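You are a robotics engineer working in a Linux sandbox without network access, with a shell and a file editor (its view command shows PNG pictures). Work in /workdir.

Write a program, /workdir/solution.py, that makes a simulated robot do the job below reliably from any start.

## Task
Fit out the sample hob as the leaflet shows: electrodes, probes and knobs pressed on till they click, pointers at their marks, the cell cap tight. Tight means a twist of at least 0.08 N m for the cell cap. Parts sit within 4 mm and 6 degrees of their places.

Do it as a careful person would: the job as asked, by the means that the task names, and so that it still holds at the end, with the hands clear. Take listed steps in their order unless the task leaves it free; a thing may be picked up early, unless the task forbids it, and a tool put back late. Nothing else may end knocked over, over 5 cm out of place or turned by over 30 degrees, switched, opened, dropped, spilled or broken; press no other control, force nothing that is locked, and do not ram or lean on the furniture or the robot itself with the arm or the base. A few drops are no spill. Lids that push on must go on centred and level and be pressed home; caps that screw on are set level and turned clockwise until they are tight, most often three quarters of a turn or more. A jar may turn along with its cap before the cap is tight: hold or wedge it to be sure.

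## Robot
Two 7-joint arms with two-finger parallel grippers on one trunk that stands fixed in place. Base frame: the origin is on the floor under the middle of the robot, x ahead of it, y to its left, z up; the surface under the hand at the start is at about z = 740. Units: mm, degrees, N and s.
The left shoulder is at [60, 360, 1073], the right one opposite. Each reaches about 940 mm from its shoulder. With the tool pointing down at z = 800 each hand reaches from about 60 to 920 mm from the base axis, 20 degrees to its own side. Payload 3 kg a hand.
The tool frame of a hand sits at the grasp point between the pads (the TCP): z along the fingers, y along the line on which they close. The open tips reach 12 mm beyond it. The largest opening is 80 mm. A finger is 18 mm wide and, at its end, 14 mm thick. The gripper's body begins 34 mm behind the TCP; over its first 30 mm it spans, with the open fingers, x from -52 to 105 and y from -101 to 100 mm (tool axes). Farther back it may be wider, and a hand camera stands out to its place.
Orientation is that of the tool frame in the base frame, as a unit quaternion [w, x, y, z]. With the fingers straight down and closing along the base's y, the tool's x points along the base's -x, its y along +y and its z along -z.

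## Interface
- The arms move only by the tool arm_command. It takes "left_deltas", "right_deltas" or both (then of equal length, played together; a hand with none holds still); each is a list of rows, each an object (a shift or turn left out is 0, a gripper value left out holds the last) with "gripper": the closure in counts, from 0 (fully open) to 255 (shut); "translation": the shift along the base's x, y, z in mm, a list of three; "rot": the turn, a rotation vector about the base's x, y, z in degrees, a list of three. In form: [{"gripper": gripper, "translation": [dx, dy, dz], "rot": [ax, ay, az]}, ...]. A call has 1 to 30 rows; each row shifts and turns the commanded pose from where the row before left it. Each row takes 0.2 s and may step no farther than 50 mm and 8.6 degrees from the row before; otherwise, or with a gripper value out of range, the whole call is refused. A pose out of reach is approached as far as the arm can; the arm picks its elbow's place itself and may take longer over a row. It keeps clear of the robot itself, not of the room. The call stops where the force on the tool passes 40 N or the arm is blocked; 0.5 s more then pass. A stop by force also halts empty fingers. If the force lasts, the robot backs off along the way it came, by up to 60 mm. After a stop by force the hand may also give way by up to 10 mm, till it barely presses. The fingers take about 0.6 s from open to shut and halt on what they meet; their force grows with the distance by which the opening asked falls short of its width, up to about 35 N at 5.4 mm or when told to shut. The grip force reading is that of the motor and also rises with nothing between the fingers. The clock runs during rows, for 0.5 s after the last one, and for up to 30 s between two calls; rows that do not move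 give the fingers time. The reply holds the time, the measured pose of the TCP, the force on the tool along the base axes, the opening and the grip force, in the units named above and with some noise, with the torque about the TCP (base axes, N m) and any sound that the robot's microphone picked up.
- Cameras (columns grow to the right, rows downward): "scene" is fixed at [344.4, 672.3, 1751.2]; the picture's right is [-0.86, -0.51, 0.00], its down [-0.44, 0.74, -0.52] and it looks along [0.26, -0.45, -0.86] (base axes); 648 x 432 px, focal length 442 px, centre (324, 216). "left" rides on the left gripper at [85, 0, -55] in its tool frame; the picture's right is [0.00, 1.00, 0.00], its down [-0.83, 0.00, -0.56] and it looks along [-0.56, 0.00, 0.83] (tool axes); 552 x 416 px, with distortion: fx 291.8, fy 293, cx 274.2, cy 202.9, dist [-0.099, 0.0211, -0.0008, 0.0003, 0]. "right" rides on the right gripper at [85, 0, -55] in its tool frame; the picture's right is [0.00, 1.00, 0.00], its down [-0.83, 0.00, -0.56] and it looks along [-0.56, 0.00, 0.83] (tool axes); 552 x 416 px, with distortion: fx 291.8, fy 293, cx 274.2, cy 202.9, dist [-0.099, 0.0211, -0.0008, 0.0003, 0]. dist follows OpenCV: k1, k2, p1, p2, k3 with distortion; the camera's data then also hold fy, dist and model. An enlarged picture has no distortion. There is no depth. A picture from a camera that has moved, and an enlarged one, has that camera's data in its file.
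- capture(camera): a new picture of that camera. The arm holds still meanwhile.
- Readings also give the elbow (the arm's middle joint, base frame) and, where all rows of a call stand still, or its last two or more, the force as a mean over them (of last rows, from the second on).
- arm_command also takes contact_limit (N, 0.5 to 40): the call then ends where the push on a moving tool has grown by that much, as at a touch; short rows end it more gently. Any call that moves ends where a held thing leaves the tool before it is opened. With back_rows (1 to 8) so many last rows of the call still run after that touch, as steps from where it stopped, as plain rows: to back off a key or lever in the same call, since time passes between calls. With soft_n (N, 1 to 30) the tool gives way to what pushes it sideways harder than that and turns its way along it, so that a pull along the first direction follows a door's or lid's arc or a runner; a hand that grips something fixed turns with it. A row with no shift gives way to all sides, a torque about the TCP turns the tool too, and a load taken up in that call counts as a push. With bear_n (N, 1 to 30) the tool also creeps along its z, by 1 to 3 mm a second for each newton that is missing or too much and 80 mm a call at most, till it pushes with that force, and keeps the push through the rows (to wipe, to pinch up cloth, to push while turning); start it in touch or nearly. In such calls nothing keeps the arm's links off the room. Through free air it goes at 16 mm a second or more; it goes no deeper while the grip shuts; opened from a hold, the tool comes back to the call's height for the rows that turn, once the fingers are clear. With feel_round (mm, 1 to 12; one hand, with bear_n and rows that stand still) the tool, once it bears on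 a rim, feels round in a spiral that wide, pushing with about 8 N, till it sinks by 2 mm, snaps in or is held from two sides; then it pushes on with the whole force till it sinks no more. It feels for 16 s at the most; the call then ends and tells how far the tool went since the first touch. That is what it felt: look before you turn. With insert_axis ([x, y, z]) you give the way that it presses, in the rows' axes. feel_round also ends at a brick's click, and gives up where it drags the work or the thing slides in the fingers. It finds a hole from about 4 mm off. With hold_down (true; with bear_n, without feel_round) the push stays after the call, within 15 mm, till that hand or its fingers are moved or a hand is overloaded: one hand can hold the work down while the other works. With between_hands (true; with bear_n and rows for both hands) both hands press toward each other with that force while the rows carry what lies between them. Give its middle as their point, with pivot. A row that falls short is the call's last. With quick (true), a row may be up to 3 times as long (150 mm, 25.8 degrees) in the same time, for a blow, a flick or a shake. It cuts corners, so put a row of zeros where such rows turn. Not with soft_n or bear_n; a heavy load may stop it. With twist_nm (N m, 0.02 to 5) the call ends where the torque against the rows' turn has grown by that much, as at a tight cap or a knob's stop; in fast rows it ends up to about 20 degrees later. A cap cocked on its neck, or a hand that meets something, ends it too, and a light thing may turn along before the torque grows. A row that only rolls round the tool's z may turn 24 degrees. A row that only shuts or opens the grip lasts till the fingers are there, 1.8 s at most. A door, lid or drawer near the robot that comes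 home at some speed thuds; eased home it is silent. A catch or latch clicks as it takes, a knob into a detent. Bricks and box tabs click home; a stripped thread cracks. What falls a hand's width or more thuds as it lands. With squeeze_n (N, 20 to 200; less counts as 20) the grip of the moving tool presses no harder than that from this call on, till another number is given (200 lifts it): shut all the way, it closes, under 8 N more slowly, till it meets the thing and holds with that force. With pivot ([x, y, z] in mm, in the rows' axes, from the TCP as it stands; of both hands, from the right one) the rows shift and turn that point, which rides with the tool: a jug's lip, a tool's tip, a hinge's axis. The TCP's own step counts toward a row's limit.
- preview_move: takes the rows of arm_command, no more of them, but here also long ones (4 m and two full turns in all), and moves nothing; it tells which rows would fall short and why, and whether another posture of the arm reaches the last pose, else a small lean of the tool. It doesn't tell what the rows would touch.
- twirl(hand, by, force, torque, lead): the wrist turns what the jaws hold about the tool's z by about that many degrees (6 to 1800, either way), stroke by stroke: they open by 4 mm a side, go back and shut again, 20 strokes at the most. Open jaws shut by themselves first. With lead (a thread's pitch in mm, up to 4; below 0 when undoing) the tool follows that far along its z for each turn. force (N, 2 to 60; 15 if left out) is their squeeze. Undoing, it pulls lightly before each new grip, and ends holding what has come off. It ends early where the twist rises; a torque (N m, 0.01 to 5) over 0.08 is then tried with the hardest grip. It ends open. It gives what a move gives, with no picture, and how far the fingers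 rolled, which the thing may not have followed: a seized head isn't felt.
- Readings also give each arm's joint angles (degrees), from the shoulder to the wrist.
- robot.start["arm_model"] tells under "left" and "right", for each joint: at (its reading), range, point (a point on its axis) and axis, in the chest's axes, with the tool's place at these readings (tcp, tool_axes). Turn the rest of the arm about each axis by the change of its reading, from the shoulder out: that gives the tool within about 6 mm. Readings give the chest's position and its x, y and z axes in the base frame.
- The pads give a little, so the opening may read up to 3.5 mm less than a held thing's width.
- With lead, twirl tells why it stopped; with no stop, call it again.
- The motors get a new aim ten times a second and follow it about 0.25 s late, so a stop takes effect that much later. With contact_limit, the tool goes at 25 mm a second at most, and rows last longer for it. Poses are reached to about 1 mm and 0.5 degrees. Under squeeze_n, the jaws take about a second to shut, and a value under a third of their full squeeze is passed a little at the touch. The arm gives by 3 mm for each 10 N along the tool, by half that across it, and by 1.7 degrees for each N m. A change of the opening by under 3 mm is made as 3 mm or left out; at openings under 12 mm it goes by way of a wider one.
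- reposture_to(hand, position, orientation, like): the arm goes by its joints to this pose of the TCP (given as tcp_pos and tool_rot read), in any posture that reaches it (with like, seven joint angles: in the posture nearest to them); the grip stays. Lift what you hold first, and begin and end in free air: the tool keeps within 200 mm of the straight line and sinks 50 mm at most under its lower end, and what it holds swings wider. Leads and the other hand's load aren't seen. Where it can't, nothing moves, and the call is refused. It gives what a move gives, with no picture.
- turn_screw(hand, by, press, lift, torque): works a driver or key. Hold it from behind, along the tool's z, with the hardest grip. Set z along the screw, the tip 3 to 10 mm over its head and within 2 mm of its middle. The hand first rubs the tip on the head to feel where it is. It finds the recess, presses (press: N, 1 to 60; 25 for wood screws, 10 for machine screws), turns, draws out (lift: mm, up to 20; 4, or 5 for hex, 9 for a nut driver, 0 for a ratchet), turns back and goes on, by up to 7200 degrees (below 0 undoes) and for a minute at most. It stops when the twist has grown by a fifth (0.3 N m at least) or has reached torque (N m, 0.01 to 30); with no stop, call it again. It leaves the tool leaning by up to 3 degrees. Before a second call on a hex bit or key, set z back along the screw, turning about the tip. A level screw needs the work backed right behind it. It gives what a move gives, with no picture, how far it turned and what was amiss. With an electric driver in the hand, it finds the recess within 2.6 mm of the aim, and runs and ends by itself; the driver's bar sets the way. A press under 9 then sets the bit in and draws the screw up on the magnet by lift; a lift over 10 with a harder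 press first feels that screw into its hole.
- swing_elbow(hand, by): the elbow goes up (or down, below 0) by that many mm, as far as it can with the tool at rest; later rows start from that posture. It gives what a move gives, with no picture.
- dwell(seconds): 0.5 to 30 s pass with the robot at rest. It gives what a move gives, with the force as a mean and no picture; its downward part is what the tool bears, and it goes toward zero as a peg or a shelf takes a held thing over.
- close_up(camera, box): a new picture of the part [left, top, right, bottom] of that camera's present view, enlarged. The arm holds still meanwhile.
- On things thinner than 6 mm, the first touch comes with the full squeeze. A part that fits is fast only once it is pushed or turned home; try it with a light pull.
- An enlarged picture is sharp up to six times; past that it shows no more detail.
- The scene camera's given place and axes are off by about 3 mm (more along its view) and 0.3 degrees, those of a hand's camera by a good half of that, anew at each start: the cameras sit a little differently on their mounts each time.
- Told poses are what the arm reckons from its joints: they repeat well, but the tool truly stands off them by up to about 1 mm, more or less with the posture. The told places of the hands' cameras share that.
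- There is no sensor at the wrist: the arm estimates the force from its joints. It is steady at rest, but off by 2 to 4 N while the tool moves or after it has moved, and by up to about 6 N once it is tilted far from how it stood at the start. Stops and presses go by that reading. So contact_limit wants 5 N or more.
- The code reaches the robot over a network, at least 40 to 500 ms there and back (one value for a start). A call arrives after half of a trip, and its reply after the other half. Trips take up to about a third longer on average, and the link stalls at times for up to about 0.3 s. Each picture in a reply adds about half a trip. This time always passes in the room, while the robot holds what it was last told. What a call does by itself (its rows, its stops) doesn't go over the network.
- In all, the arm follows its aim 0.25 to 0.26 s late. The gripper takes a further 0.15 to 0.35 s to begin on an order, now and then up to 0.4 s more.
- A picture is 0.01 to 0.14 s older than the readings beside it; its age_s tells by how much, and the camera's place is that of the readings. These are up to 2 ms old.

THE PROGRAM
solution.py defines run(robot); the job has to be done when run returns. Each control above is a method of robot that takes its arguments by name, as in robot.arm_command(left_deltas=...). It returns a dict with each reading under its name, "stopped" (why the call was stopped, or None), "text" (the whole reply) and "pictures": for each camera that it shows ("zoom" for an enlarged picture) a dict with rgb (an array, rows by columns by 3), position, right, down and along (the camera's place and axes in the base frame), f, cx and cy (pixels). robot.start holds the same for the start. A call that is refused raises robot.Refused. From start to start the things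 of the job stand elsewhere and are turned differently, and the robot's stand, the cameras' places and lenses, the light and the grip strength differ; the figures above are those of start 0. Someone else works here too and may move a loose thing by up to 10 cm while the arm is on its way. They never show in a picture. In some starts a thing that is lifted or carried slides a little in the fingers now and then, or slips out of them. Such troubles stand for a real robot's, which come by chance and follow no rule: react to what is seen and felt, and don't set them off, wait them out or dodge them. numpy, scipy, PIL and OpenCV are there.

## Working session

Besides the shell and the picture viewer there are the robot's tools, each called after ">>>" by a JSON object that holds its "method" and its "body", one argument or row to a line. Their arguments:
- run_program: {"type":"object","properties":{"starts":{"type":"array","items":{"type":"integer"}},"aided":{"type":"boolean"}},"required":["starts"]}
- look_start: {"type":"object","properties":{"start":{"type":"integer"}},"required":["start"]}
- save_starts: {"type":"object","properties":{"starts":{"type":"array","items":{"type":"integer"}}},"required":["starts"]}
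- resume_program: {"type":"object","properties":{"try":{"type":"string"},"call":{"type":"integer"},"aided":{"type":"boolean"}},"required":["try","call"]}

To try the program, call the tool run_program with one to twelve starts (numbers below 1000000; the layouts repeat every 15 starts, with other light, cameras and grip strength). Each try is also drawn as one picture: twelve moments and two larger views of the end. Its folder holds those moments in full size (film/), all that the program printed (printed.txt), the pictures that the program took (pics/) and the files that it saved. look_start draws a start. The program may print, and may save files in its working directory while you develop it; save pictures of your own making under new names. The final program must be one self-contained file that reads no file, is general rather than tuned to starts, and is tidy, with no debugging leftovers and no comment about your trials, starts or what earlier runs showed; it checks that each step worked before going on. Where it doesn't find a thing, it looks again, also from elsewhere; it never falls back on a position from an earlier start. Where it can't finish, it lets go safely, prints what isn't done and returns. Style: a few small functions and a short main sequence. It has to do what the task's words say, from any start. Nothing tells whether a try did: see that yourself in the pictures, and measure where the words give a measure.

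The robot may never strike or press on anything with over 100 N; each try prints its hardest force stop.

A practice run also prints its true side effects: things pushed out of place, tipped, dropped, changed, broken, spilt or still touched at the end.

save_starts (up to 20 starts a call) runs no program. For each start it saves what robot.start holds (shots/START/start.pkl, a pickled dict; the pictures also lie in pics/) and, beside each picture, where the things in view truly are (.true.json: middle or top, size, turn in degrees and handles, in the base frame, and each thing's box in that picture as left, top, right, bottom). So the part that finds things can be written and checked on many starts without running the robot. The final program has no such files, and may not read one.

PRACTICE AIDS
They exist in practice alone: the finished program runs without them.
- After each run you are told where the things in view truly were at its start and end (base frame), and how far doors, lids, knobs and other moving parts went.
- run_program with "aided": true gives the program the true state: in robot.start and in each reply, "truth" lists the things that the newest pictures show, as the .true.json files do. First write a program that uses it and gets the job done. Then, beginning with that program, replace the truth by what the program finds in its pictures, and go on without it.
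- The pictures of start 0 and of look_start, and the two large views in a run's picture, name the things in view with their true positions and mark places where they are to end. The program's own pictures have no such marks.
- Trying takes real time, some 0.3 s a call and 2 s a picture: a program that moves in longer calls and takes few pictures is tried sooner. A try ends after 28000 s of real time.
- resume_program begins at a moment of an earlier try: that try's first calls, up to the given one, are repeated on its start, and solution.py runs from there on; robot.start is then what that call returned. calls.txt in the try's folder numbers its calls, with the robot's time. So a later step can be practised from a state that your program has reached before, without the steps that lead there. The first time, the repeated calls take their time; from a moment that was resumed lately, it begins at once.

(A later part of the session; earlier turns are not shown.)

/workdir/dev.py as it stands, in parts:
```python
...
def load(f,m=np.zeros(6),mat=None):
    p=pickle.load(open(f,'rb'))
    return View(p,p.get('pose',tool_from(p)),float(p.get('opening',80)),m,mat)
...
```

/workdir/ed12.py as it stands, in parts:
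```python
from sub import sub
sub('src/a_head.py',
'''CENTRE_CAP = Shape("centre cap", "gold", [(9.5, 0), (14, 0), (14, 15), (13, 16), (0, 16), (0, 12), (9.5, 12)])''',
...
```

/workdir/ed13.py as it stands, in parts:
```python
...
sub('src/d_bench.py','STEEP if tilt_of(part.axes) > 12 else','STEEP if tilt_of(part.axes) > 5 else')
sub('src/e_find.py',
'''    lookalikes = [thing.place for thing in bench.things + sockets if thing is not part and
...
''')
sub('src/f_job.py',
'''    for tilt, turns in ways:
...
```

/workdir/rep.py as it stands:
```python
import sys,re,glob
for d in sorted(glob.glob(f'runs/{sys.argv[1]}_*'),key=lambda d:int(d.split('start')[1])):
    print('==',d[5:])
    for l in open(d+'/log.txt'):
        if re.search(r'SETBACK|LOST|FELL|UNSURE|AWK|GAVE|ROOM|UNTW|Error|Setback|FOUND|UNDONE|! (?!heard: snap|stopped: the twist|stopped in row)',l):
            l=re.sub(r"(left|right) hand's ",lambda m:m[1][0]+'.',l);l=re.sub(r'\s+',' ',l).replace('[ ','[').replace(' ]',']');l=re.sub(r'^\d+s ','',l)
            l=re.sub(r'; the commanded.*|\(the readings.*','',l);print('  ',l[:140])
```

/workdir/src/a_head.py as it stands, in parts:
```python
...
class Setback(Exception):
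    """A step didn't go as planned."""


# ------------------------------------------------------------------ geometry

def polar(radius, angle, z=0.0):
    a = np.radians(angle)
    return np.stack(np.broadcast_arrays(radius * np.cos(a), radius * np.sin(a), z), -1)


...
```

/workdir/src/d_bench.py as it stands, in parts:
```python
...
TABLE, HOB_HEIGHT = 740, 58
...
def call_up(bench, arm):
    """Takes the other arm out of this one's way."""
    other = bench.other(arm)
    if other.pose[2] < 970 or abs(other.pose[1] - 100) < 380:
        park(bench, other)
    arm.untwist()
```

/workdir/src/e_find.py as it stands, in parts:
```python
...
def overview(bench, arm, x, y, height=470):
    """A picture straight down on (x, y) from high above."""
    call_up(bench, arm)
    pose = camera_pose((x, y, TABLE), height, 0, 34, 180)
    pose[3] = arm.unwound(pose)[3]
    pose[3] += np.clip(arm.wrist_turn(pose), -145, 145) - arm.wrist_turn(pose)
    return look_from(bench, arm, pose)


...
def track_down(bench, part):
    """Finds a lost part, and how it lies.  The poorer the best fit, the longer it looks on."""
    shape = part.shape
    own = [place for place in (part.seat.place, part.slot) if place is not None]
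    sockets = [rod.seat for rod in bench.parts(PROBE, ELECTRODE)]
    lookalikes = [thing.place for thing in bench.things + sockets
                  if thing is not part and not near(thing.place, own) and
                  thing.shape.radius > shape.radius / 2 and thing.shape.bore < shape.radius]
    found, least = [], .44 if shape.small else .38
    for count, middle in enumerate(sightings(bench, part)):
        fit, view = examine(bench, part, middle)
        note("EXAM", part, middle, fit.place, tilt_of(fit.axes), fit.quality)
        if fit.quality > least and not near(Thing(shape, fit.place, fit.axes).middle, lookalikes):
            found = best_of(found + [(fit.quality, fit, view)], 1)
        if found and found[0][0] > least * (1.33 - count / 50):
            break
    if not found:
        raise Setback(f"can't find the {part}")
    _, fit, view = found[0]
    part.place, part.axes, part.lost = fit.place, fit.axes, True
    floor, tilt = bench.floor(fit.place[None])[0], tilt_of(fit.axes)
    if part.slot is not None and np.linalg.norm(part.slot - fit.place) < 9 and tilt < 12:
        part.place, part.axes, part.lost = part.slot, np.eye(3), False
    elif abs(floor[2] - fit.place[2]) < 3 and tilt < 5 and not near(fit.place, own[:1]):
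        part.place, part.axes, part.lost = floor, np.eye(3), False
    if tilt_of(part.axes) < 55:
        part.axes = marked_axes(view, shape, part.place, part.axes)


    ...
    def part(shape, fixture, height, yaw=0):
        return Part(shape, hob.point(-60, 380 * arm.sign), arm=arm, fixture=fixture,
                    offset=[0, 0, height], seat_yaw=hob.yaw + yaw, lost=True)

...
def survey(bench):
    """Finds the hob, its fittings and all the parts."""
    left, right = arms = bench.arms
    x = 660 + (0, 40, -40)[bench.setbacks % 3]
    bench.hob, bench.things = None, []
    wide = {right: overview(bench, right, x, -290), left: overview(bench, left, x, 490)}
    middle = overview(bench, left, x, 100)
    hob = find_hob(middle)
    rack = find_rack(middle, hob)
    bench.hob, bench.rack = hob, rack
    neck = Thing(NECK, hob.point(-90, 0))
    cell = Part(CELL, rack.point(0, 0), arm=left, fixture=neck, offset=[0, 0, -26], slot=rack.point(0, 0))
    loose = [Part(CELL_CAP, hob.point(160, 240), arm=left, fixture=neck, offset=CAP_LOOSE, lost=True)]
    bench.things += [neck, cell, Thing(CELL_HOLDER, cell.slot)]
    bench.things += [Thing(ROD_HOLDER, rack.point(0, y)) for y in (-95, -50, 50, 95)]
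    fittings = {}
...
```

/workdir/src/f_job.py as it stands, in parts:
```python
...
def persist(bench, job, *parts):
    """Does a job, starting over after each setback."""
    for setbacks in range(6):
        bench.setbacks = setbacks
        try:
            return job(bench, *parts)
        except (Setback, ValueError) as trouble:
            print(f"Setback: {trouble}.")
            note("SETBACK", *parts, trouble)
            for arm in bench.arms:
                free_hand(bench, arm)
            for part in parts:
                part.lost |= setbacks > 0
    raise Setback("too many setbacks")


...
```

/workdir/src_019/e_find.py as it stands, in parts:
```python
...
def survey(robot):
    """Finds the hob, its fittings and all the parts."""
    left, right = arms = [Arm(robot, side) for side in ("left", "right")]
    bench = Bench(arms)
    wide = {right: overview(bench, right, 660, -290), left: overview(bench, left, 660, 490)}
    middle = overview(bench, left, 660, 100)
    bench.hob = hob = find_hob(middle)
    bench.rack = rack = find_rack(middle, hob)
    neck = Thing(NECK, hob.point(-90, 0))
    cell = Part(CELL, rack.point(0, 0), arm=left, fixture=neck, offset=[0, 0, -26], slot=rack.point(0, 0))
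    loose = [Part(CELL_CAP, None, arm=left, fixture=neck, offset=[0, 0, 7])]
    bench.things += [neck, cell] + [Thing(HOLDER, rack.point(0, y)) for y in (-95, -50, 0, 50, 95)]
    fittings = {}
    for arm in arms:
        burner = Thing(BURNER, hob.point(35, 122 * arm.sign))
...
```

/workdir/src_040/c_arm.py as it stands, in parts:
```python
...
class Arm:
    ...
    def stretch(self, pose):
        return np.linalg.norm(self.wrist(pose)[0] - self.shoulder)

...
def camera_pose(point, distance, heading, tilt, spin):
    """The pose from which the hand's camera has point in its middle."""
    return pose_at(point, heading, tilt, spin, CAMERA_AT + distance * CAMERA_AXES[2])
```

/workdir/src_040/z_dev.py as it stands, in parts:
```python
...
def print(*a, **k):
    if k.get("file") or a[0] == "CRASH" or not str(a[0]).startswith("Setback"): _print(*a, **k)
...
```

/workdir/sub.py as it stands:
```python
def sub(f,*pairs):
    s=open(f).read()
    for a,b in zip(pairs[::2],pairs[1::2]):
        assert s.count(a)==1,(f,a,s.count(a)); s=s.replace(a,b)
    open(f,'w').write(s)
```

```bash
cd /workdir && cat > ed14.py <<'E'
from sub import sub
sub('src/a_head.py','''    """A step didn't go as planned."""
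''','''    """A step didn't go as planned."""


class Missing(Setback):
    """A search from all round didn't find a part."""
''')
sub('src/e_find.py',
'''raise Setback(f"can't find the {part}")''','''raise Missing(f"can't find the {part}")''',
'''    """A picture straight down on (x, y) from high above."""
    call_up(bench, arm)
    pose = camera_pose((x, y, TABLE), height, 0, 34, 180)
''','''    """A picture straight down on (x, y) from high above; after a setback, from a bit elsewhere."""
    call_up(bench, arm)
    pose = camera_pose(polar(30 * (bench.setbacks > 0), 75 * bench.setbacks) + (x, y, TABLE), height, 0, 34, 180)
''',
'''    x = 660 + (0, 40, -40)[bench.setbacks % 3]
''','',
'''    wide = {right: overview(bench, right, x, -290), left: overview(bench, left, x, 490)}
    middle = overview(bench, left, x, 100)
''','''    wide = {right: overview(bench, right, 660, -290), left: overview(bench, left, 660, 490)}
    middle = overview(bench, left, 660, 100)
''')
sub('src/e_find.py',
'''    pose = camera_pose(polar(30 * (bench.setbacks > 0), 75 * bench.setbacks) + (x, y, TABLE), height, 0, 34, 180)
''','''    aside = polar(30 if bench.setbacks else 0, 75 * bench.setbacks)
    pose = camera_pose(aside + (x, y, TABLE), height, 0, 34, 180)
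''')
sub('src/f_job.py',
'''    for setbacks in range(6):
        bench.setbacks = setbacks
        try:
''','''    bench.setbacks = 0
    while bench.setbacks < 7:
        try:
''',
'''                part.lost |= setbacks > 0
''','''                part.lost |= bench.setbacks > 0
            bench.setbacks += 3 if isinstance(trouble, Missing) else 1
''')
E
python ed14.py; sed -i 's/while bench.setbacks < 7/while bench.setbacks < 6/' src/f_job.py; python - <<'E'
from off import *
class R: start=pickle.load(open('shots/7/start.pkl','rb'))
for side in('left','right'):
    A=Arm(R,side);o=[]
    for x,y,h in[(660,100+390*A.sign,470),(660,100,470)]+[(x,100+A.sign*y,380) for x in(620,790) for y in(180,420,-60)]+[(790,100+A.sign*430,380),(790,100+390*A.sign,470),(620,100,470),(790,100,470),(790,100-390*A.sign,470)]:
        o.append(max(A.stretch(camera_pose(polar(30,75*k)+(x,y,TABLE),h,0,34,180)) for k in range(1,6)))
    print(side,np.round(o))
E
./build.sh; awk 'length>110' src/[a-f]_*.py | grep -v "note("; cp -r src src_042
```

```text
left [453. 497. 375. 399. 474. 541. 559. 614. 562. 572. 465. 606. 837.]
right [441. 614. 452. 372. 612. 600. 539. 729. 538. 562. 588. 709. 990.]
1615 solution.py
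```

```bash
cd /workdir && sed -i 's/polar(30 if bench.setbacks else 0/polar(25 if bench.setbacks else 0/' src/e_find.py && ./build.sh && cp src/* src_042/
```

```text
1615 solution.py
```

>>> {"method": "run_program", "body": {
  "starts": [142,147,148,149,150,151,152,153,154,155,156,157]
}}

```text
start 142: the program ran to its end; ended at 795 s after 383 calls; force stops 0; side effects: none; picture: runs/042_start142/film.png
truly, at the start (base frame, mm): drip pan middle [615.0, 436.0, 747.0], turned -90.0 degrees; burner crown middle [850.0, 614.0, 753.0], turned -57.0 degrees; flame ring middle [707.0, 597.0, 746.0], turned -91.0 degrees; centre cap middle [608.0, 265.0, 748.0], turned -61.0 degrees; pan support middle [817.0, 440.0, 769.0], turned -89.0 degrees; knob seal middle [562.0, 569.0, 743.0], turned -95.0 degrees; drip pan middle [653.0, -255.0, 747.0], turned -87.0 degrees; burner crown middle [917.0, -399.0, 753.0], turned -64.0 degrees; flame ring middle [700.0, -421.0, 746.0], turned -104.0 degrees; centre cap middle [575.0, -76.0, 748.0], turned -99.0 degrees; pan support middle [835.0, -232.0, 769.0], turned -92.0 degrees; knob seal middle [582.0, -401.0, 743.0], turned -78.0 degrees; igniter cell middle [588.0, 100.0, 769.0], turned -90.0 degrees; burner electrode middle [588.0, 195.0, 767.0], turned -90.0 degrees; flame probe middle [588.0, 150.0, 767.0], turned -90.0 degrees; pointer knob middle [603.0, 325.0, 751.0], turned -79.0 degrees
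truly, at the end (base frame, mm): drip pan middle [811.0, 222.0, 805.0], turned -90.0 degrees; burner crown middle [811.0, 222.0, 816.0], turned -59.0 degrees; flame ring middle [811.0, 221.0, 828.0], turned -136.0 degrees; centre cap middle [810.0, 221.0, 828.0], turned -61.0 degrees; pan support middle [811.0, 223.0, 827.0], turned -90.0 degrees; knob seal middle [685.0, 176.0, 801.0], turned -5.0 degrees; drip pan middle [809.0, -22.0, 805.0], turned -107.0 degrees; burner crown middle [810.0, -22.0, 816.0], turned -54.0 degrees; flame ring middle [810.0, -21.0, 828.0], turned -129.0 degrees; centre cap middle [810.0, -22.0, 828.0], turned -94.0 degrees; pan support middle [808.0, -22.0, 827.0], turned -90.0 degrees; knob seal middle [685.0, 25.0, 801.0], turned -77.0 degrees; igniter cell middle [684.0, 101.0, 797.0], turned -80.0 degrees; burner electrode middle [831.0, 222.0, 822.0], turned -90.0 degrees; flame probe middle [789.0, 222.0, 822.0], turned -32.0 degrees; pointer knob middle [685.0, 175.0, 817.0], turned -89.0 degrees
The hob is fitted out.

start 147: the program ran to its end; ended at 888 s after 423 calls; force stops 0; side effects: none; picture: runs/042_start147/film.png
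truly, at the start (base frame, mm): drip pan middle [645.0, 430.0, 747.0], turned -90.0 degrees; burner crown middle [868.0, 605.0, 753.0], turned -95.0 degrees; flame ring middle [695.0, 620.0, 746.0], turned -109.0 degrees; centre cap middle [565.0, 259.0, 748.0], turned -75.0 degrees; pan support middle [819.0, 429.0, 769.0], turned -86.0 degrees; knob seal middle [571.0, 560.0, 743.0], turned -84.0 degrees; drip pan middle [645.0, -230.0, 747.0], turned -90.0 degrees; burner crown middle [835.0, -404.0, 753.0], turned -113.0 degrees; flame ring middle [709.0, -376.0, 746.0], turned -102.0 degrees; centre cap middle [604.0, -76.0, 748.0], turned -106.0 degrees; pan support middle [870.0, -230.0, 769.0], turned -79.0 degrees; knob seal middle [580.0, -408.0, 743.0], turned -96.0 degrees; igniter cell middle [588.0, 100.0, 769.0], turned -90.0 degrees; burner electrode middle [588.0, 195.0, 767.0], turned -90.0 degrees; flame probe middle [588.0, 150.0, 767.0], turned -90.0 degrees; pointer knob middle [583.0, 315.0, 751.0], turned -90.0 degrees
truly, at the end (base frame, mm): drip pan middle [810.0, 222.0, 805.0], turned -90.0 degrees; burner crown middle [810.0, 222.0, 816.0], turned -95.0 degrees; flame ring middle [810.0, 221.0, 828.0], turned -139.0 degrees; centre cap middle [811.0, 222.0, 828.0], turned 105.0 degrees; pan support middle [810.0, 222.0, 827.0], turned -90.0 degrees; knob seal middle [685.0, 176.0, 801.0], turned -103.0 degrees; drip pan middle [810.0, -23.0, 805.0], turned -105.0 degrees; burner crown middle [810.0, -22.0, 816.0], turned 120.0 degrees; flame ring middle [810.0, -22.0, 828.0], turned -128.0 degrees; centre cap middle [810.0, -22.0, 828.0], turned -110.0 degrees; pan support middle [810.0, -23.0, 827.0], turned 0.0 degrees; knob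 seal middle [685.0, 24.0, 801.0], turned -95.0 degrees; igniter cell middle [685.0, 100.0, 797.0], turned -100.0 degrees; burner electrode middle [831.0, 222.0, 822.0], turned -90.0 degrees; flame probe middle [789.0, 222.0, 822.0], turned -50.0 degrees; pointer knob middle [685.0, 175.0, 817.0], turned -89.0 degrees
The hob is fitted out.

start 148: the program ran to its end; ended at 695 s after 373 calls; force stops 0; side effects: none; picture: runs/042_start148/film.png
truly, at the start (base frame, mm): drip pan middle [645.0, 430.0, 747.0], turned -90.0 degrees; burner crown middle [871.0, 607.0, 753.0], turned -93.0 degrees; flame ring middle [696.0, 577.0, 746.0], turned -86.0 degrees; centre cap middle [604.0, 261.0, 748.0], turned -91.0 degrees; pan support middle [817.0, 428.0, 769.0], turned -95.0 degrees; knob seal middle [583.0, 565.0, 743.0], turned -71.0 degrees; drip pan middle [677.0, -235.0, 747.0], turned -90.0 degrees; burner crown middle [851.0, -417.0, 753.0], turned -74.0 degrees; flame ring middle [707.0, -381.0, 746.0], turned -84.0 degrees; centre cap middle [587.0, -70.0, 748.0], turned -101.0 degrees; pan support middle [868.0, -240.0, 769.0], turned -87.0 degrees; knob seal middle [563.0, -404.0, 743.0], turned -94.0 degrees; igniter cell middle [588.0, 100.0, 769.0], turned -90.0 degrees; burner electrode middle [588.0, 195.0, 767.0], turned -90.0 degrees; flame probe middle [588.0, 150.0, 767.0], turned -90.0 degrees; pointer knob middle [612.0, 309.0, 751.0], turned -90.0 degrees
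truly, at the end (base frame, mm): drip pan middle [809.0, 223.0, 805.0], turned -91.0 degrees; burner crown middle [810.0, 222.0, 816.0], turned -92.0 degrees; flame ring middle [811.0, 222.0, 828.0], turned -85.0 degrees; centre cap middle [810.0, 222.0, 828.0], turned -101.0 degrees; pan support middle [810.0, 223.0, 827.0], turned -90.0 degrees; knob seal middle [685.0, 175.0, 801.0], turned 22.0 degrees; drip pan middle [810.0, -22.0, 805.0], turned -106.0 degrees; burner crown middle [810.0, -22.0, 816.0], turned -69.0 degrees; flame ring middle [809.0, -22.0, 828.0], turned -109.0 degrees; centre cap middle [810.0, -22.0, 828.0], turned -106.0 degrees; pan support middle [811.0, -22.0, 827.0], turned -90.0 degrees; knob seal middle [685.0, 25.0, 801.0], turned -94.0 degrees; igniter cell middle [685.0, 101.0, 797.0], turned -100.0 degrees; burner electrode middle [831.0, 222.0, 822.0], turned -90.0 degrees; flame probe middle [789.0, 222.0, 822.0], turned -49.0 degrees; pointer knob middle [685.0, 175.0, 817.0], turned -90.0 degrees
The hob is fitted out.

start 149: the program ran to its end; ended at 689 s after 354 calls; force stops 0; side effects: none; picture: runs/042_start149/film.png
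truly, at the start (base frame, mm): drip pan middle [649.0, 434.0, 747.0], turned -90.0 degrees; burner crown middle [867.0, 606.0, 753.0], turned -83.0 degrees; flame ring middle [680.0, 592.0, 746.0], turned -85.0 degrees; centre cap middle [618.0, 274.0, 748.0], turned -81.0 degrees; pan support middle [830.0, 435.0, 769.0], turned -90.0 degrees; knob seal middle [572.0, 548.0, 743.0], turned -87.0 degrees; drip pan middle [643.0, -243.0, 747.0], turned -96.0 degrees; burner crown middle [852.0, -426.0, 753.0], turned -102.0 degrees; flame ring middle [694.0, -419.0, 746.0], turned -85.0 degrees; centre cap middle [584.0, -66.0, 748.0], turned -60.0 degrees; pan support middle [820.0, -218.0, 769.0], turned -88.0 degrees; knob seal middle [584.0, -377.0, 743.0], turned -120.0 degrees; igniter cell middle [588.0, 100.0, 769.0], turned -90.0 degrees; burner electrode middle [588.0, 195.0, 767.0], turned -90.0 degrees; flame probe middle [588.0, 150.0, 767.0], turned -90.0 degrees; pointer knob middle [584.0, 323.0, 751.0], turned -91.0 degrees
truly, at the end (base frame, mm): drip pan middle [811.0, 223.0, 805.0], turned -89.0 degrees; burner crown middle [811.0, 222.0, 816.0], turned -83.0 degrees; flame ring middle [810.0, 222.0, 828.0], turned -86.0 degrees; centre cap middle [811.0, 222.0, 828.0], turned -81.0 degrees; pan support middle [812.0, 223.0, 827.0], turned -90.0 degrees; knob seal middle [685.0, 176.0, 801.0], turned 3.0 degrees; drip pan middle [811.0, -23.0, 805.0], turned -114.0 degrees; burner crown middle [810.0, -23.0, 816.0], turned -96.0 degrees; flame ring middle [810.0, -24.0, 828.0], turned -109.0 degrees; centre cap middle [811.0, -22.0, 828.0], turned -65.0 degrees; pan support middle [811.0, -22.0, 827.0], turned -90.0 degrees; knob seal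 middle [685.0, 25.0, 801.0], turned -112.0 degrees; igniter cell middle [685.0, 100.0, 797.0], turned -110.0 degrees; burner electrode middle [832.0, 222.0, 822.0], turned -90.0 degrees; flame probe middle [789.0, 222.0, 822.0], turned -51.0 degrees; pointer knob middle [685.0, 175.0, 817.0], turned -89.0 degrees
The hob is fitted out.

start 150: the program ran to its end; ended at 652 s after 363 calls; force stops 0; side effects: none; picture: runs/042_start150/film.png
truly, at the start (base frame, mm): drip pan middle [618.0, 442.0, 747.0], turned -95.0 degrees; burner crown middle [826.0, 608.0, 753.0], turned -99.0 degrees; flame ring middle [700.0, 588.0, 746.0], turned -80.0 degrees; centre cap middle [567.0, 276.0, 748.0], turned -73.0 degrees; pan support middle [821.0, 422.0, 769.0], turned -89.0 degrees; knob seal middle [577.0, 565.0, 743.0], turned -80.0 degrees; drip pan middle [619.0, -253.0, 747.0], turned -89.0 degrees; burner crown middle [820.0, -385.0, 753.0], turned -118.0 degrees; flame ring middle [687.0, -418.0, 746.0], turned -102.0 degrees; centre cap middle [583.0, -77.0, 748.0], turned -71.0 degrees; pan support middle [865.0, -225.0, 769.0], turned -86.0 degrees; knob seal middle [589.0, -390.0, 743.0], turned -106.0 degrees; igniter cell middle [588.0, 100.0, 769.0], turned -90.0 degrees; burner electrode middle [588.0, 195.0, 767.0], turned -90.0 degrees; flame probe middle [588.0, 150.0, 767.0], turned -90.0 degrees; pointer knob middle [588.0, 328.0, 751.0], turned -90.0 degrees
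truly, at the end (base frame, mm): drip pan middle [809.0, 223.0, 805.0], turned -99.0 degrees; burner crown middle [811.0, 222.0, 816.0], turned -99.0 degrees; flame ring middle [811.0, 221.0, 828.0], turned -125.0 degrees; centre cap middle [811.0, 222.0, 828.0], turned -73.0 degrees; pan support middle [810.0, 222.0, 827.0], turned -91.0 degrees; knob seal middle [686.0, 175.0, 801.0], turned -95.0 degrees; drip pan middle [810.0, -23.0, 805.0], turned -104.0 degrees; burner crown middle [810.0, -22.0, 816.0], turned -98.0 degrees; flame ring middle [810.0, -23.0, 828.0], turned -127.0 degrees; centre cap middle [811.0, -22.0, 828.0], turned -77.0 degrees; pan support middle [810.0, -23.0, 827.0], turned -91.0 degrees; knob seal middle [686.0, 25.0, 801.0], turned -108.0 degrees; igniter cell middle [685.0, 100.0, 797.0], turned -100.0 degrees; burner electrode middle [832.0, 222.0, 822.0], turned -90.0 degrees; flame probe middle [789.0, 222.0, 822.0], turned -51.0 degrees; pointer knob middle [685.0, 175.0, 817.0], turned -90.0 degrees
The hob is fitted out.

start 151: the program ran to its end; ended at 740 s after 396 calls; force stops 0; side effects: none; picture: runs/042_start151/film.png
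truly, at the start (base frame, mm): drip pan middle [632.0, 446.0, 747.0], turned -93.0 degrees; burner crown middle [844.0, 590.0, 753.0], turned -70.0 degrees; flame ring middle [707.0, 625.0, 746.0], turned -88.0 degrees; centre cap middle [576.0, 262.0, 748.0], turned -59.0 degrees; pan support middle [830.0, 435.0, 769.0], turned -90.0 degrees; knob seal middle [610.0, 593.0, 743.0], turned -99.0 degrees; drip pan middle [679.0, -258.0, 747.0], turned -89.0 degrees; burner crown middle [846.0, -405.0, 753.0], turned -54.0 degrees; flame ring middle [688.0, -402.0, 746.0], turned -81.0 degrees; centre cap middle [568.0, -64.0, 748.0], turned -69.0 degrees; pan support middle [858.0, -228.0, 769.0], turned -100.0 degrees; knob seal middle [593.0, -411.0, 743.0], turned -96.0 degrees; igniter cell middle [588.0, 100.0, 769.0], turned -90.0 degrees; burner electrode middle [588.0, 195.0, 767.0], turned -90.0 degrees; flame probe middle [588.0, 150.0, 767.0], turned -90.0 degrees; pointer knob middle [569.0, 327.0, 751.0], turned -99.0 degrees
truly, at the end (base frame, mm): drip pan middle [809.0, 222.0, 805.0], turned -94.0 degrees; burner crown middle [810.0, 221.0, 816.0], turned -70.0 degrees; flame ring middle [811.0, 221.0, 828.0], turned -117.0 degrees; centre cap middle [810.0, 222.0, 828.0], turned -58.0 degrees; pan support middle [809.0, 222.0, 827.0], turned -89.0 degrees; knob seal middle [684.0, 175.0, 801.0], turned -120.0 degrees; drip pan middle [809.0, -23.0, 805.0], turned -93.0 degrees; burner crown middle [810.0, -23.0, 816.0], turned -48.0 degrees; flame ring middle [809.0, -23.0, 828.0], turned -109.0 degrees; centre cap middle [810.0, -22.0, 828.0], turned -68.0 degrees; pan support middle [810.0, -24.0, 827.0], turned -90.0 degrees; knob seal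 middle [685.0, 24.0, 801.0], turned -96.0 degrees; igniter cell middle [685.0, 101.0, 797.0], turned -100.0 degrees; burner electrode middle [832.0, 222.0, 822.0], turned -90.0 degrees; flame probe middle [789.0, 222.0, 822.0], turned -50.0 degrees; pointer knob middle [685.0, 175.0, 817.0], turned -89.0 degrees
The hob is fitted out.

start 152: the program ran to its end; ended at 737 s after 393 calls; force stops 0; side effects: none; picture: runs/042_start152/film.png
truly, at the start (base frame, mm): drip pan middle [641.0, 436.0, 747.0], turned -86.0 degrees; burner crown middle [865.0, 623.0, 753.0], turned -120.0 degrees; flame ring middle [702.0, 585.0, 746.0], turned -76.0 degrees; centre cap middle [597.0, 275.0, 748.0], turned -122.0 degrees; pan support middle [830.0, 422.0, 769.0], turned -88.0 degrees; knob seal middle [568.0, 552.0, 743.0], turned -82.0 degrees; drip pan middle [648.0, -247.0, 747.0], turned -81.0 degrees; burner crown middle [872.0, -410.0, 753.0], turned -103.0 degrees; flame ring middle [708.0, -410.0, 746.0], turned -92.0 degrees; centre cap middle [561.0, -73.0, 748.0], turned -69.0 degrees; pan support middle [844.0, -233.0, 769.0], turned -96.0 degrees; knob seal middle [597.0, -373.0, 743.0], turned -53.0 degrees; igniter cell middle [588.0, 100.0, 769.0], turned -90.0 degrees; burner electrode middle [588.0, 195.0, 767.0], turned -90.0 degrees; flame probe middle [588.0, 150.0, 767.0], turned -90.0 degrees; pointer knob middle [588.0, 328.0, 751.0], turned -90.0 degrees
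truly, at the end (base frame, mm): drip pan middle [810.0, 221.0, 805.0], turned -79.0 degrees; burner crown middle [810.0, 223.0, 816.0], turned -121.0 degrees; flame ring middle [811.0, 223.0, 828.0], turned -77.0 degrees; centre cap middle [810.0, 221.0, 828.0], turned -122.0 degrees; pan support middle [811.0, 221.0, 827.0], turned -90.0 degrees; knob seal middle [685.0, 175.0, 801.0], turned 22.0 degrees; drip pan middle [810.0, -23.0, 805.0], turned -98.0 degrees; burner crown middle [810.0, -22.0, 816.0], turned -98.0 degrees; flame ring middle [809.0, -23.0, 828.0], turned -117.0 degrees; centre cap middle [810.0, -22.0, 828.0], turned -34.0 degrees; pan support middle [811.0, -22.0, 827.0], turned -90.0 degrees; knob seal middle [686.0, 25.0, 801.0], turned -54.0 degrees; igniter cell middle [685.0, 99.0, 797.0], turned -110.0 degrees; burner electrode middle [832.0, 222.0, 822.0], turned -90.0 degrees; flame probe middle [789.0, 222.0, 822.0], turned -50.0 degrees; pointer knob middle [685.0, 175.0, 817.0], turned -92.0 degrees
The hob is fitted out.

start 153: the program ran to its end; ended at 942 s after 408 calls; force stops 0; side effects: none; picture: runs/042_start153/film.png
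truly, at the start (base frame, mm): drip pan middle [623.0, 443.0, 747.0], turned -100.0 degrees; burner crown middle [902.0, 621.0, 753.0], turned -60.0 degrees; flame ring middle [689.0, 623.0, 746.0], turned -82.0 degrees; centre cap middle [599.0, 277.0, 748.0], turned -100.0 degrees; pan support middle [821.0, 427.0, 769.0], turned -89.0 degrees; knob seal middle [569.0, 588.0, 743.0], turned -78.0 degrees; drip pan middle [624.0, -245.0, 747.0], turned -100.0 degrees; burner crown middle [874.0, -424.0, 753.0], turned -78.0 degrees; flame ring middle [704.0, -410.0, 746.0], turned -109.0 degrees; centre cap middle [602.0, -60.0, 748.0], turned -72.0 degrees; pan support middle [845.0, -232.0, 769.0], turned -91.0 degrees; knob seal middle [587.0, -375.0, 743.0], turned -54.0 degrees; igniter cell middle [588.0, 100.0, 769.0], turned -90.0 degrees; burner electrode middle [588.0, 195.0, 767.0], turned -90.0 degrees; flame probe middle [588.0, 150.0, 767.0], turned -90.0 degrees; pointer knob middle [595.0, 328.0, 751.0], turned -90.0 degrees
truly, at the end (base frame, mm): drip pan middle [810.0, 223.0, 805.0], turned -101.0 degrees; burner crown middle [810.0, 221.0, 816.0], turned -60.0 degrees; flame ring middle [810.0, 220.0, 828.0], turned -97.0 degrees; centre cap middle [811.0, 222.0, 828.0], turned -80.0 degrees; pan support middle [811.0, 222.0, 827.0], turned -90.0 degrees; knob seal middle [686.0, 175.0, 801.0], turned -97.0 degrees; drip pan middle [811.0, -23.0, 805.0], turned -116.0 degrees; burner crown middle [810.0, -22.0, 816.0], turned -73.0 degrees; flame ring middle [810.0, -22.0, 828.0], turned -134.0 degrees; centre cap middle [810.0, -22.0, 828.0], turned -78.0 degrees; pan support middle [811.0, -23.0, 827.0], turned -90.0 degrees; igniter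 cell middle [685.0, 101.0, 797.0], turned -80.0 degrees; burner electrode middle [832.0, 222.0, 822.0], turned -90.0 degrees; flame probe middle [789.0, 222.0, 822.0], turned -81.0 degrees; pointer knob middle [685.0, 175.0, 817.0], turned -90.0 degrees; burner electrode middle [831.0, -22.0, 822.0], turned -85.0 degrees
The hob is fitted out.

start 154: the program ran to its end; ended at 804 s after 400 calls; force stops 0; side effects: none; picture: runs/042_start154/film.png
truly, at the start (base frame, mm): drip pan middle [614.0, 432.0, 747.0], turned -92.0 degrees; burner crown middle [861.0, 616.0, 753.0], turned -66.0 degrees; flame ring middle [702.0, 589.0, 746.0], turned -99.0 degrees; centre cap middle [562.0, 260.0, 748.0], turned -69.0 degrees; pan support middle [818.0, 436.0, 769.0], turned -92.0 degrees; knob seal middle [593.0, 611.0, 743.0], turned -121.0 degrees; drip pan middle [651.0, -247.0, 747.0], turned -98.0 degrees; burner crown middle [832.0, -393.0, 753.0], turned -83.0 degrees; flame ring middle [706.0, -417.0, 746.0], turned -79.0 degrees; centre cap middle [564.0, -58.0, 748.0], turned -82.0 degrees; pan support middle [846.0, -237.0, 769.0], turned -84.0 degrees; knob seal middle [586.0, -409.0, 743.0], turned -84.0 degrees; igniter cell middle [588.0, 100.0, 769.0], turned -90.0 degrees; burner electrode middle [588.0, 195.0, 767.0], turned -90.0 degrees; flame probe middle [588.0, 150.0, 767.0], turned -90.0 degrees; pointer knob middle [593.0, 316.0, 751.0], turned -99.0 degrees
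truly, at the end (base frame, mm): drip pan middle [809.0, 223.0, 805.0], turned -93.0 degrees; burner crown middle [811.0, 222.0, 816.0], turned -68.0 degrees; flame ring middle [811.0, 221.0, 828.0], turned 170.0 degrees; centre cap middle [811.0, 222.0, 828.0], turned -69.0 degrees; pan support middle [809.0, 222.0, 827.0], turned -90.0 degrees; knob seal middle [685.0, 176.0, 801.0], turned -31.0 degrees; drip pan middle [810.0, -24.0, 805.0], turned -116.0 degrees; burner crown middle [810.0, -21.0, 816.0], turned -78.0 degrees; flame ring middle [810.0, -22.0, 828.0], turned -100.0 degrees; centre cap middle [810.0, -22.0, 828.0], turned -82.0 degrees; pan support middle [810.0, -24.0, 827.0], turned -90.0 degrees; knob seal middle [685.0, 25.0, 801.0], turned -83.0 degrees; igniter cell middle [686.0, 100.0, 797.0], turned -110.0 degrees; burner electrode middle [831.0, 222.0, 822.0], turned -90.0 degrees; flame probe middle [789.0, 222.0, 822.0], turned -50.0 degrees; pointer knob middle [685.0, 175.0, 817.0], turned -89.0 degrees
The hob is fitted out.

start 155: the program ran to its end; ended at 729 s after 387 calls; force stops 0; side effects: none; picture: runs/042_start155/film.png
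truly, at the start (base frame, mm): drip pan middle [634.0, 437.0, 747.0], turned -90.0 degrees; burner crown middle [827.0, 621.0, 753.0], turned -100.0 degrees; flame ring middle [688.0, 600.0, 746.0], turned -108.0 degrees; centre cap middle [555.0, 258.0, 748.0], turned -78.0 degrees; pan support middle [830.0, 435.0, 769.0], turned -90.0 degrees; knob seal middle [587.0, 560.0, 743.0], turned -107.0 degrees; drip pan middle [628.0, -234.0, 747.0], turned -88.0 degrees; burner crown middle [890.0, -400.0, 753.0], turned -82.0 degrees; flame ring middle [711.0, -429.0, 746.0], turned -95.0 degrees; centre cap middle [586.0, -66.0, 748.0], turned -91.0 degrees; pan support middle [826.0, -225.0, 769.0], turned -97.0 degrees; knob seal middle [592.0, -397.0, 743.0], turned -88.0 degrees; igniter cell middle [588.0, 100.0, 769.0], turned -90.0 degrees; burner electrode middle [588.0, 195.0, 767.0], turned -90.0 degrees; flame probe middle [588.0, 150.0, 767.0], turned -90.0 degrees; pointer knob middle [611.0, 305.0, 751.0], turned -99.0 degrees
truly, at the end (base frame, mm): drip pan middle [810.0, 222.0, 805.0], turned -91.0 degrees; burner crown middle [811.0, 221.0, 816.0], turned -100.0 degrees; flame ring middle [810.0, 222.0, 828.0], turned -133.0 degrees; centre cap middle [810.0, 221.0, 828.0], turned -78.0 degrees; pan support middle [809.0, 222.0, 827.0], turned -90.0 degrees; knob seal middle [685.0, 176.0, 801.0], turned -22.0 degrees; drip pan middle [810.0, -21.0, 805.0], turned -89.0 degrees; burner crown middle [810.0, -22.0, 816.0], turned -82.0 degrees; flame ring middle [809.0, -22.0, 828.0], turned -121.0 degrees; centre cap middle [810.0, -22.0, 828.0], turned -96.0 degrees; pan support middle [809.0, -21.0, 827.0], turned -90.0 degrees; knob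 seal middle [685.0, 25.0, 801.0], turned -88.0 degrees; igniter cell middle [685.0, 101.0, 797.0], turned -90.0 degrees; burner electrode middle [832.0, 222.0, 822.0], turned -91.0 degrees; flame probe middle [789.0, 222.0, 822.0], turned -52.0 degrees; pointer knob middle [685.0, 175.0, 817.0], turned -90.0 degrees
The hob is fitted out.

start 156: the program ran to its end; ended at 679 s after 355 calls; force stops 0; side effects: none; picture: runs/042_start156/film.png
truly, at the start (base frame, mm): drip pan middle [635.0, 454.0, 747.0], turned -88.0 degrees; burner crown middle [833.0, 626.0, 753.0], turned -124.0 degrees; flame ring middle [713.0, 629.0, 746.0], turned -91.0 degrees; centre cap middle [612.0, 277.0, 748.0], turned -80.0 degrees; pan support middle [827.0, 432.0, 769.0], turned -92.0 degrees; knob seal middle [616.0, 587.0, 743.0], turned -64.0 degrees; drip pan middle [676.0, -243.0, 747.0], turned -99.0 degrees; burner crown middle [835.0, -402.0, 753.0], turned -83.0 degrees; flame ring middle [706.0, -406.0, 746.0], turned -77.0 degrees; centre cap middle [559.0, -76.0, 748.0], turned -85.0 degrees; pan support middle [863.0, -247.0, 769.0], turned -94.0 degrees; knob seal middle [592.0, -391.0, 743.0], turned -70.0 degrees; igniter cell middle [588.0, 100.0, 769.0], turned -90.0 degrees; burner electrode middle [588.0, 195.0, 767.0], turned -90.0 degrees; flame probe middle [588.0, 150.0, 767.0], turned -90.0 degrees; pointer knob middle [608.0, 343.0, 751.0], turned -69.0 degrees
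truly, at the end (base frame, mm): drip pan middle [811.0, 222.0, 805.0], turned -87.0 degrees; burner crown middle [811.0, 222.0, 816.0], turned -124.0 degrees; flame ring middle [810.0, 223.0, 828.0], turned -111.0 degrees; centre cap middle [810.0, 222.0, 828.0], turned -80.0 degrees; pan support middle [811.0, 222.0, 827.0], turned -90.0 degrees; knob seal middle [685.0, 175.0, 801.0], turned 22.0 degrees; drip pan middle [809.0, -23.0, 805.0], turned -101.0 degrees; burner crown middle [810.0, -22.0, 816.0], turned -78.0 degrees; flame ring middle [809.0, -22.0, 828.0], turned -102.0 degrees; centre cap middle [811.0, -22.0, 828.0], turned -80.0 degrees; pan support middle [809.0, -23.0, 827.0], turned -90.0 degrees; knob seal middle [685.0, 25.0, 801.0], turned -67.0 degrees; igniter cell middle [684.0, 100.0, 797.0], turned -115.0 degrees; burner electrode middle [832.0, 222.0, 822.0], turned -90.0 degrees; flame probe middle [789.0, 222.0, 822.0], turned -50.0 degrees; pointer knob middle [685.0, 175.0, 817.0], turned -90.0 degrees
The hob is fitted out.

start 157: the program ran to its end; ended at 704 s after 383 calls; force stops 0; side effects: none; picture: runs/042_start157/film.png
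truly, at the start (base frame, mm): drip pan middle [615.0, 436.0, 747.0], turned -90.0 degrees; burner crown middle [850.0, 614.0, 753.0], turned -57.0 degrees; flame ring middle [707.0, 597.0, 746.0], turned -91.0 degrees; centre cap middle [608.0, 265.0, 748.0], turned -61.0 degrees; pan support middle [817.0, 440.0, 769.0], turned -89.0 degrees; knob seal middle [562.0, 569.0, 743.0], turned -95.0 degrees; drip pan middle [653.0, -255.0, 747.0], turned -87.0 degrees; burner crown middle [917.0, -399.0, 753.0], turned -64.0 degrees; flame ring middle [700.0, -421.0, 746.0], turned -104.0 degrees; centre cap middle [575.0, -76.0, 748.0], turned -99.0 degrees; pan support middle [835.0, -232.0, 769.0], turned -92.0 degrees; knob seal middle [582.0, -401.0, 743.0], turned -78.0 degrees; igniter cell middle [588.0, 100.0, 769.0], turned -90.0 degrees; burner electrode middle [588.0, 195.0, 767.0], turned -90.0 degrees; flame probe middle [588.0, 150.0, 767.0], turned -90.0 degrees; pointer knob middle [603.0, 325.0, 751.0], turned -79.0 degrees
truly, at the end (base frame, mm): drip pan middle [810.0, 222.0, 805.0], turned -94.0 degrees; burner crown middle [810.0, 221.0, 816.0], turned -57.0 degrees; flame ring middle [810.0, 221.0, 828.0], turned -136.0 degrees; centre cap middle [811.0, 222.0, 828.0], turned -62.0 degrees; pan support middle [812.0, 221.0, 827.0], turned -90.0 degrees; knob seal middle [684.0, 175.0, 801.0], turned -133.0 degrees; drip pan middle [810.0, -23.0, 805.0], turned -106.0 degrees; burner crown middle [811.0, -22.0, 816.0], turned -53.0 degrees; flame ring middle [811.0, -23.0, 828.0], turned -115.0 degrees; centre cap middle [811.0, -22.0, 828.0], turned -95.0 degrees; pan support middle [811.0, -23.0, 827.0], turned -90.0 degrees; knob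 seal middle [685.0, 25.0, 801.0], turned -76.0 degrees; igniter cell middle [685.0, 101.0, 797.0], turned -103.0 degrees; burner electrode middle [832.0, 222.0, 822.0], turned 95.0 degrees; flame probe middle [789.0, 222.0, 822.0], turned -28.0 degrees; pointer knob middle [685.0, 175.0, 817.0], turned -90.0 degrees
The hob is fitted out.
```

```bash
cd /workdir && ls && wc -l src/*.py && cat build.sh && python rep.py 042 | grep -v -E "rolled: 8[89]|strokes: 7" | cut -c1-170 | head -120
```

```text
__pycache__
build.sh
cl.py
dev.py
ed1.py
ed10.py
ed11.py
ed12.py
ed13.py
ed14.py
ed2.py
ed3.py
ed4.py
ed5.py
ed6.py
ed7.py
ed8.py
ed9.py
exp1.py
lg.py
lib0.py
lib1.py
log.txt
m.png
m1.py
m2.png
m2.py
m3.png
m3.py
m4.py
m5.py
m6.py
m7.py
mc.pkl
mc.py
meas.py
mock.py
montage.py
moves.txt
o0.txt
o1.txt
off.py
opt.py
pics
prof.py
rep.py
res.sh
runs
shots
show.py
sol_031.py
sol_keep.py
solution.py
src
src_016
src_019
src_027
src_030
src_031
src_035
src_037
src_038
src_040
src_042
start0
sub.py
t1.py
t10.py
t11.py
t12.py
t13.py
t14.py
t15.py
t16.py
t17.py
t18.py
t19.py
t2.py
t20.pkl
t20.py
t21.py
t22.py
t23.py
t24.py
t25.py
t26.py
t27.pkl
t27.py
t28.py
t29.pkl
t29.py
t3.py
t30.py
t31.py
t32.py
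t33.py
t34.py
t35.pkl
t35.py
t36.py
t37.py
t38.py
t39.pkl
t39.py
t4.py
t40.py
t41.py
t42.py
t43.py
t44.py
t45.pkl
t45.py
t46.py
t47.py
t48.py
t49.py
t5.py
t50.py
t51.py
t52.py
t53.py
t54.py
t55.py
t56.py
t57.py
t58.py
t59.py
t6.py
t60.py
t9.py
tab.py
x_drop.py
x_rods.py
x_slip.py
x_tumble.py
  180 src/a_head.py
  249 src/b_vision.py
  171 src/c_arm.py
  345 src/d_bench.py
  265 src/e_find.py
  359 src/f_job.py
   46 src/z_dev.py
 1615 total
#!/bin/bash
cd /workdir
if [ "$1" = final ]; then cat src/[a-f]_*.py | grep -v '^ *note(' > solution.py
elif [ -n "$1" ]; then (cat src/[a-f]_*.py; sed "/^#EXP/r $1" src/z_dev.py) > solution.py
else cat src/[a-f]_*.py src/z_dev.py > solution.py; fi
python -m py_compile solution.py && wc -l solution.py
== 042_start142
   c171 p38 SETBACK l.crown stopped in row 2 (left hand): the held thing left the tool
   c172 p38 FELL l.crown [849.9 613.3 758.2] 
== 042_start147
   c198 p46 SETBACK r.crown the fingers didn't close on the r.crown 
   c224 p54 SETBACK r.crown stopped in row 8 (right hand): the held thing left the tool
   c228 p54 FELL r.crown [828. -249.2 860.3] 
== 042_start148
   c149 p33 ROOM l.centre cap 48.08 ["l.knob"] [np.float64(31.74572024938719)] 
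== 042_start149
== 042_start150
== 042_start151
   c153 p35 SETBACK l.drip pan stopped in row 2 (left hand): the held thing left the tool
   c154 p35 FELL l.drip pan [629.8 445.3 759.2] 
== 042_start152
   c151 p34 SETBACK l.drip pan stopped in row 4 (left hand): the held thing left the tool
   c152 p34 FELL l.drip pan [656.9 418.8 861.5] 
== 042_start153
   c166 p38 SETBACK l.centre cap stopped in row 1 (left hand): the held thing left the tool
   c167 p38 FELL l.centre cap [598.6 276.8 768.8] 
== 042_start154
   c175 p40 SETBACK l.crown stopped in row 3 (left hand): the held thing left the tool
   c176 p40 FELL l.crown [861.1 616.2 848.1] 
   c241 p57 SETBACK l.flame ring stopped in row 2 (left hand): the held thing left the tool
   c242 p57 FELL l.flame ring [702. 588.6 761.] 
== 042_start155
   c108 p22 SETBACK r.drip pan the fingers didn't close on the r.drip pan 
== 042_start156
== 042_start157
   c308 p72 SETBACK l.knob seal the l.knob seal doesn't go in 
```

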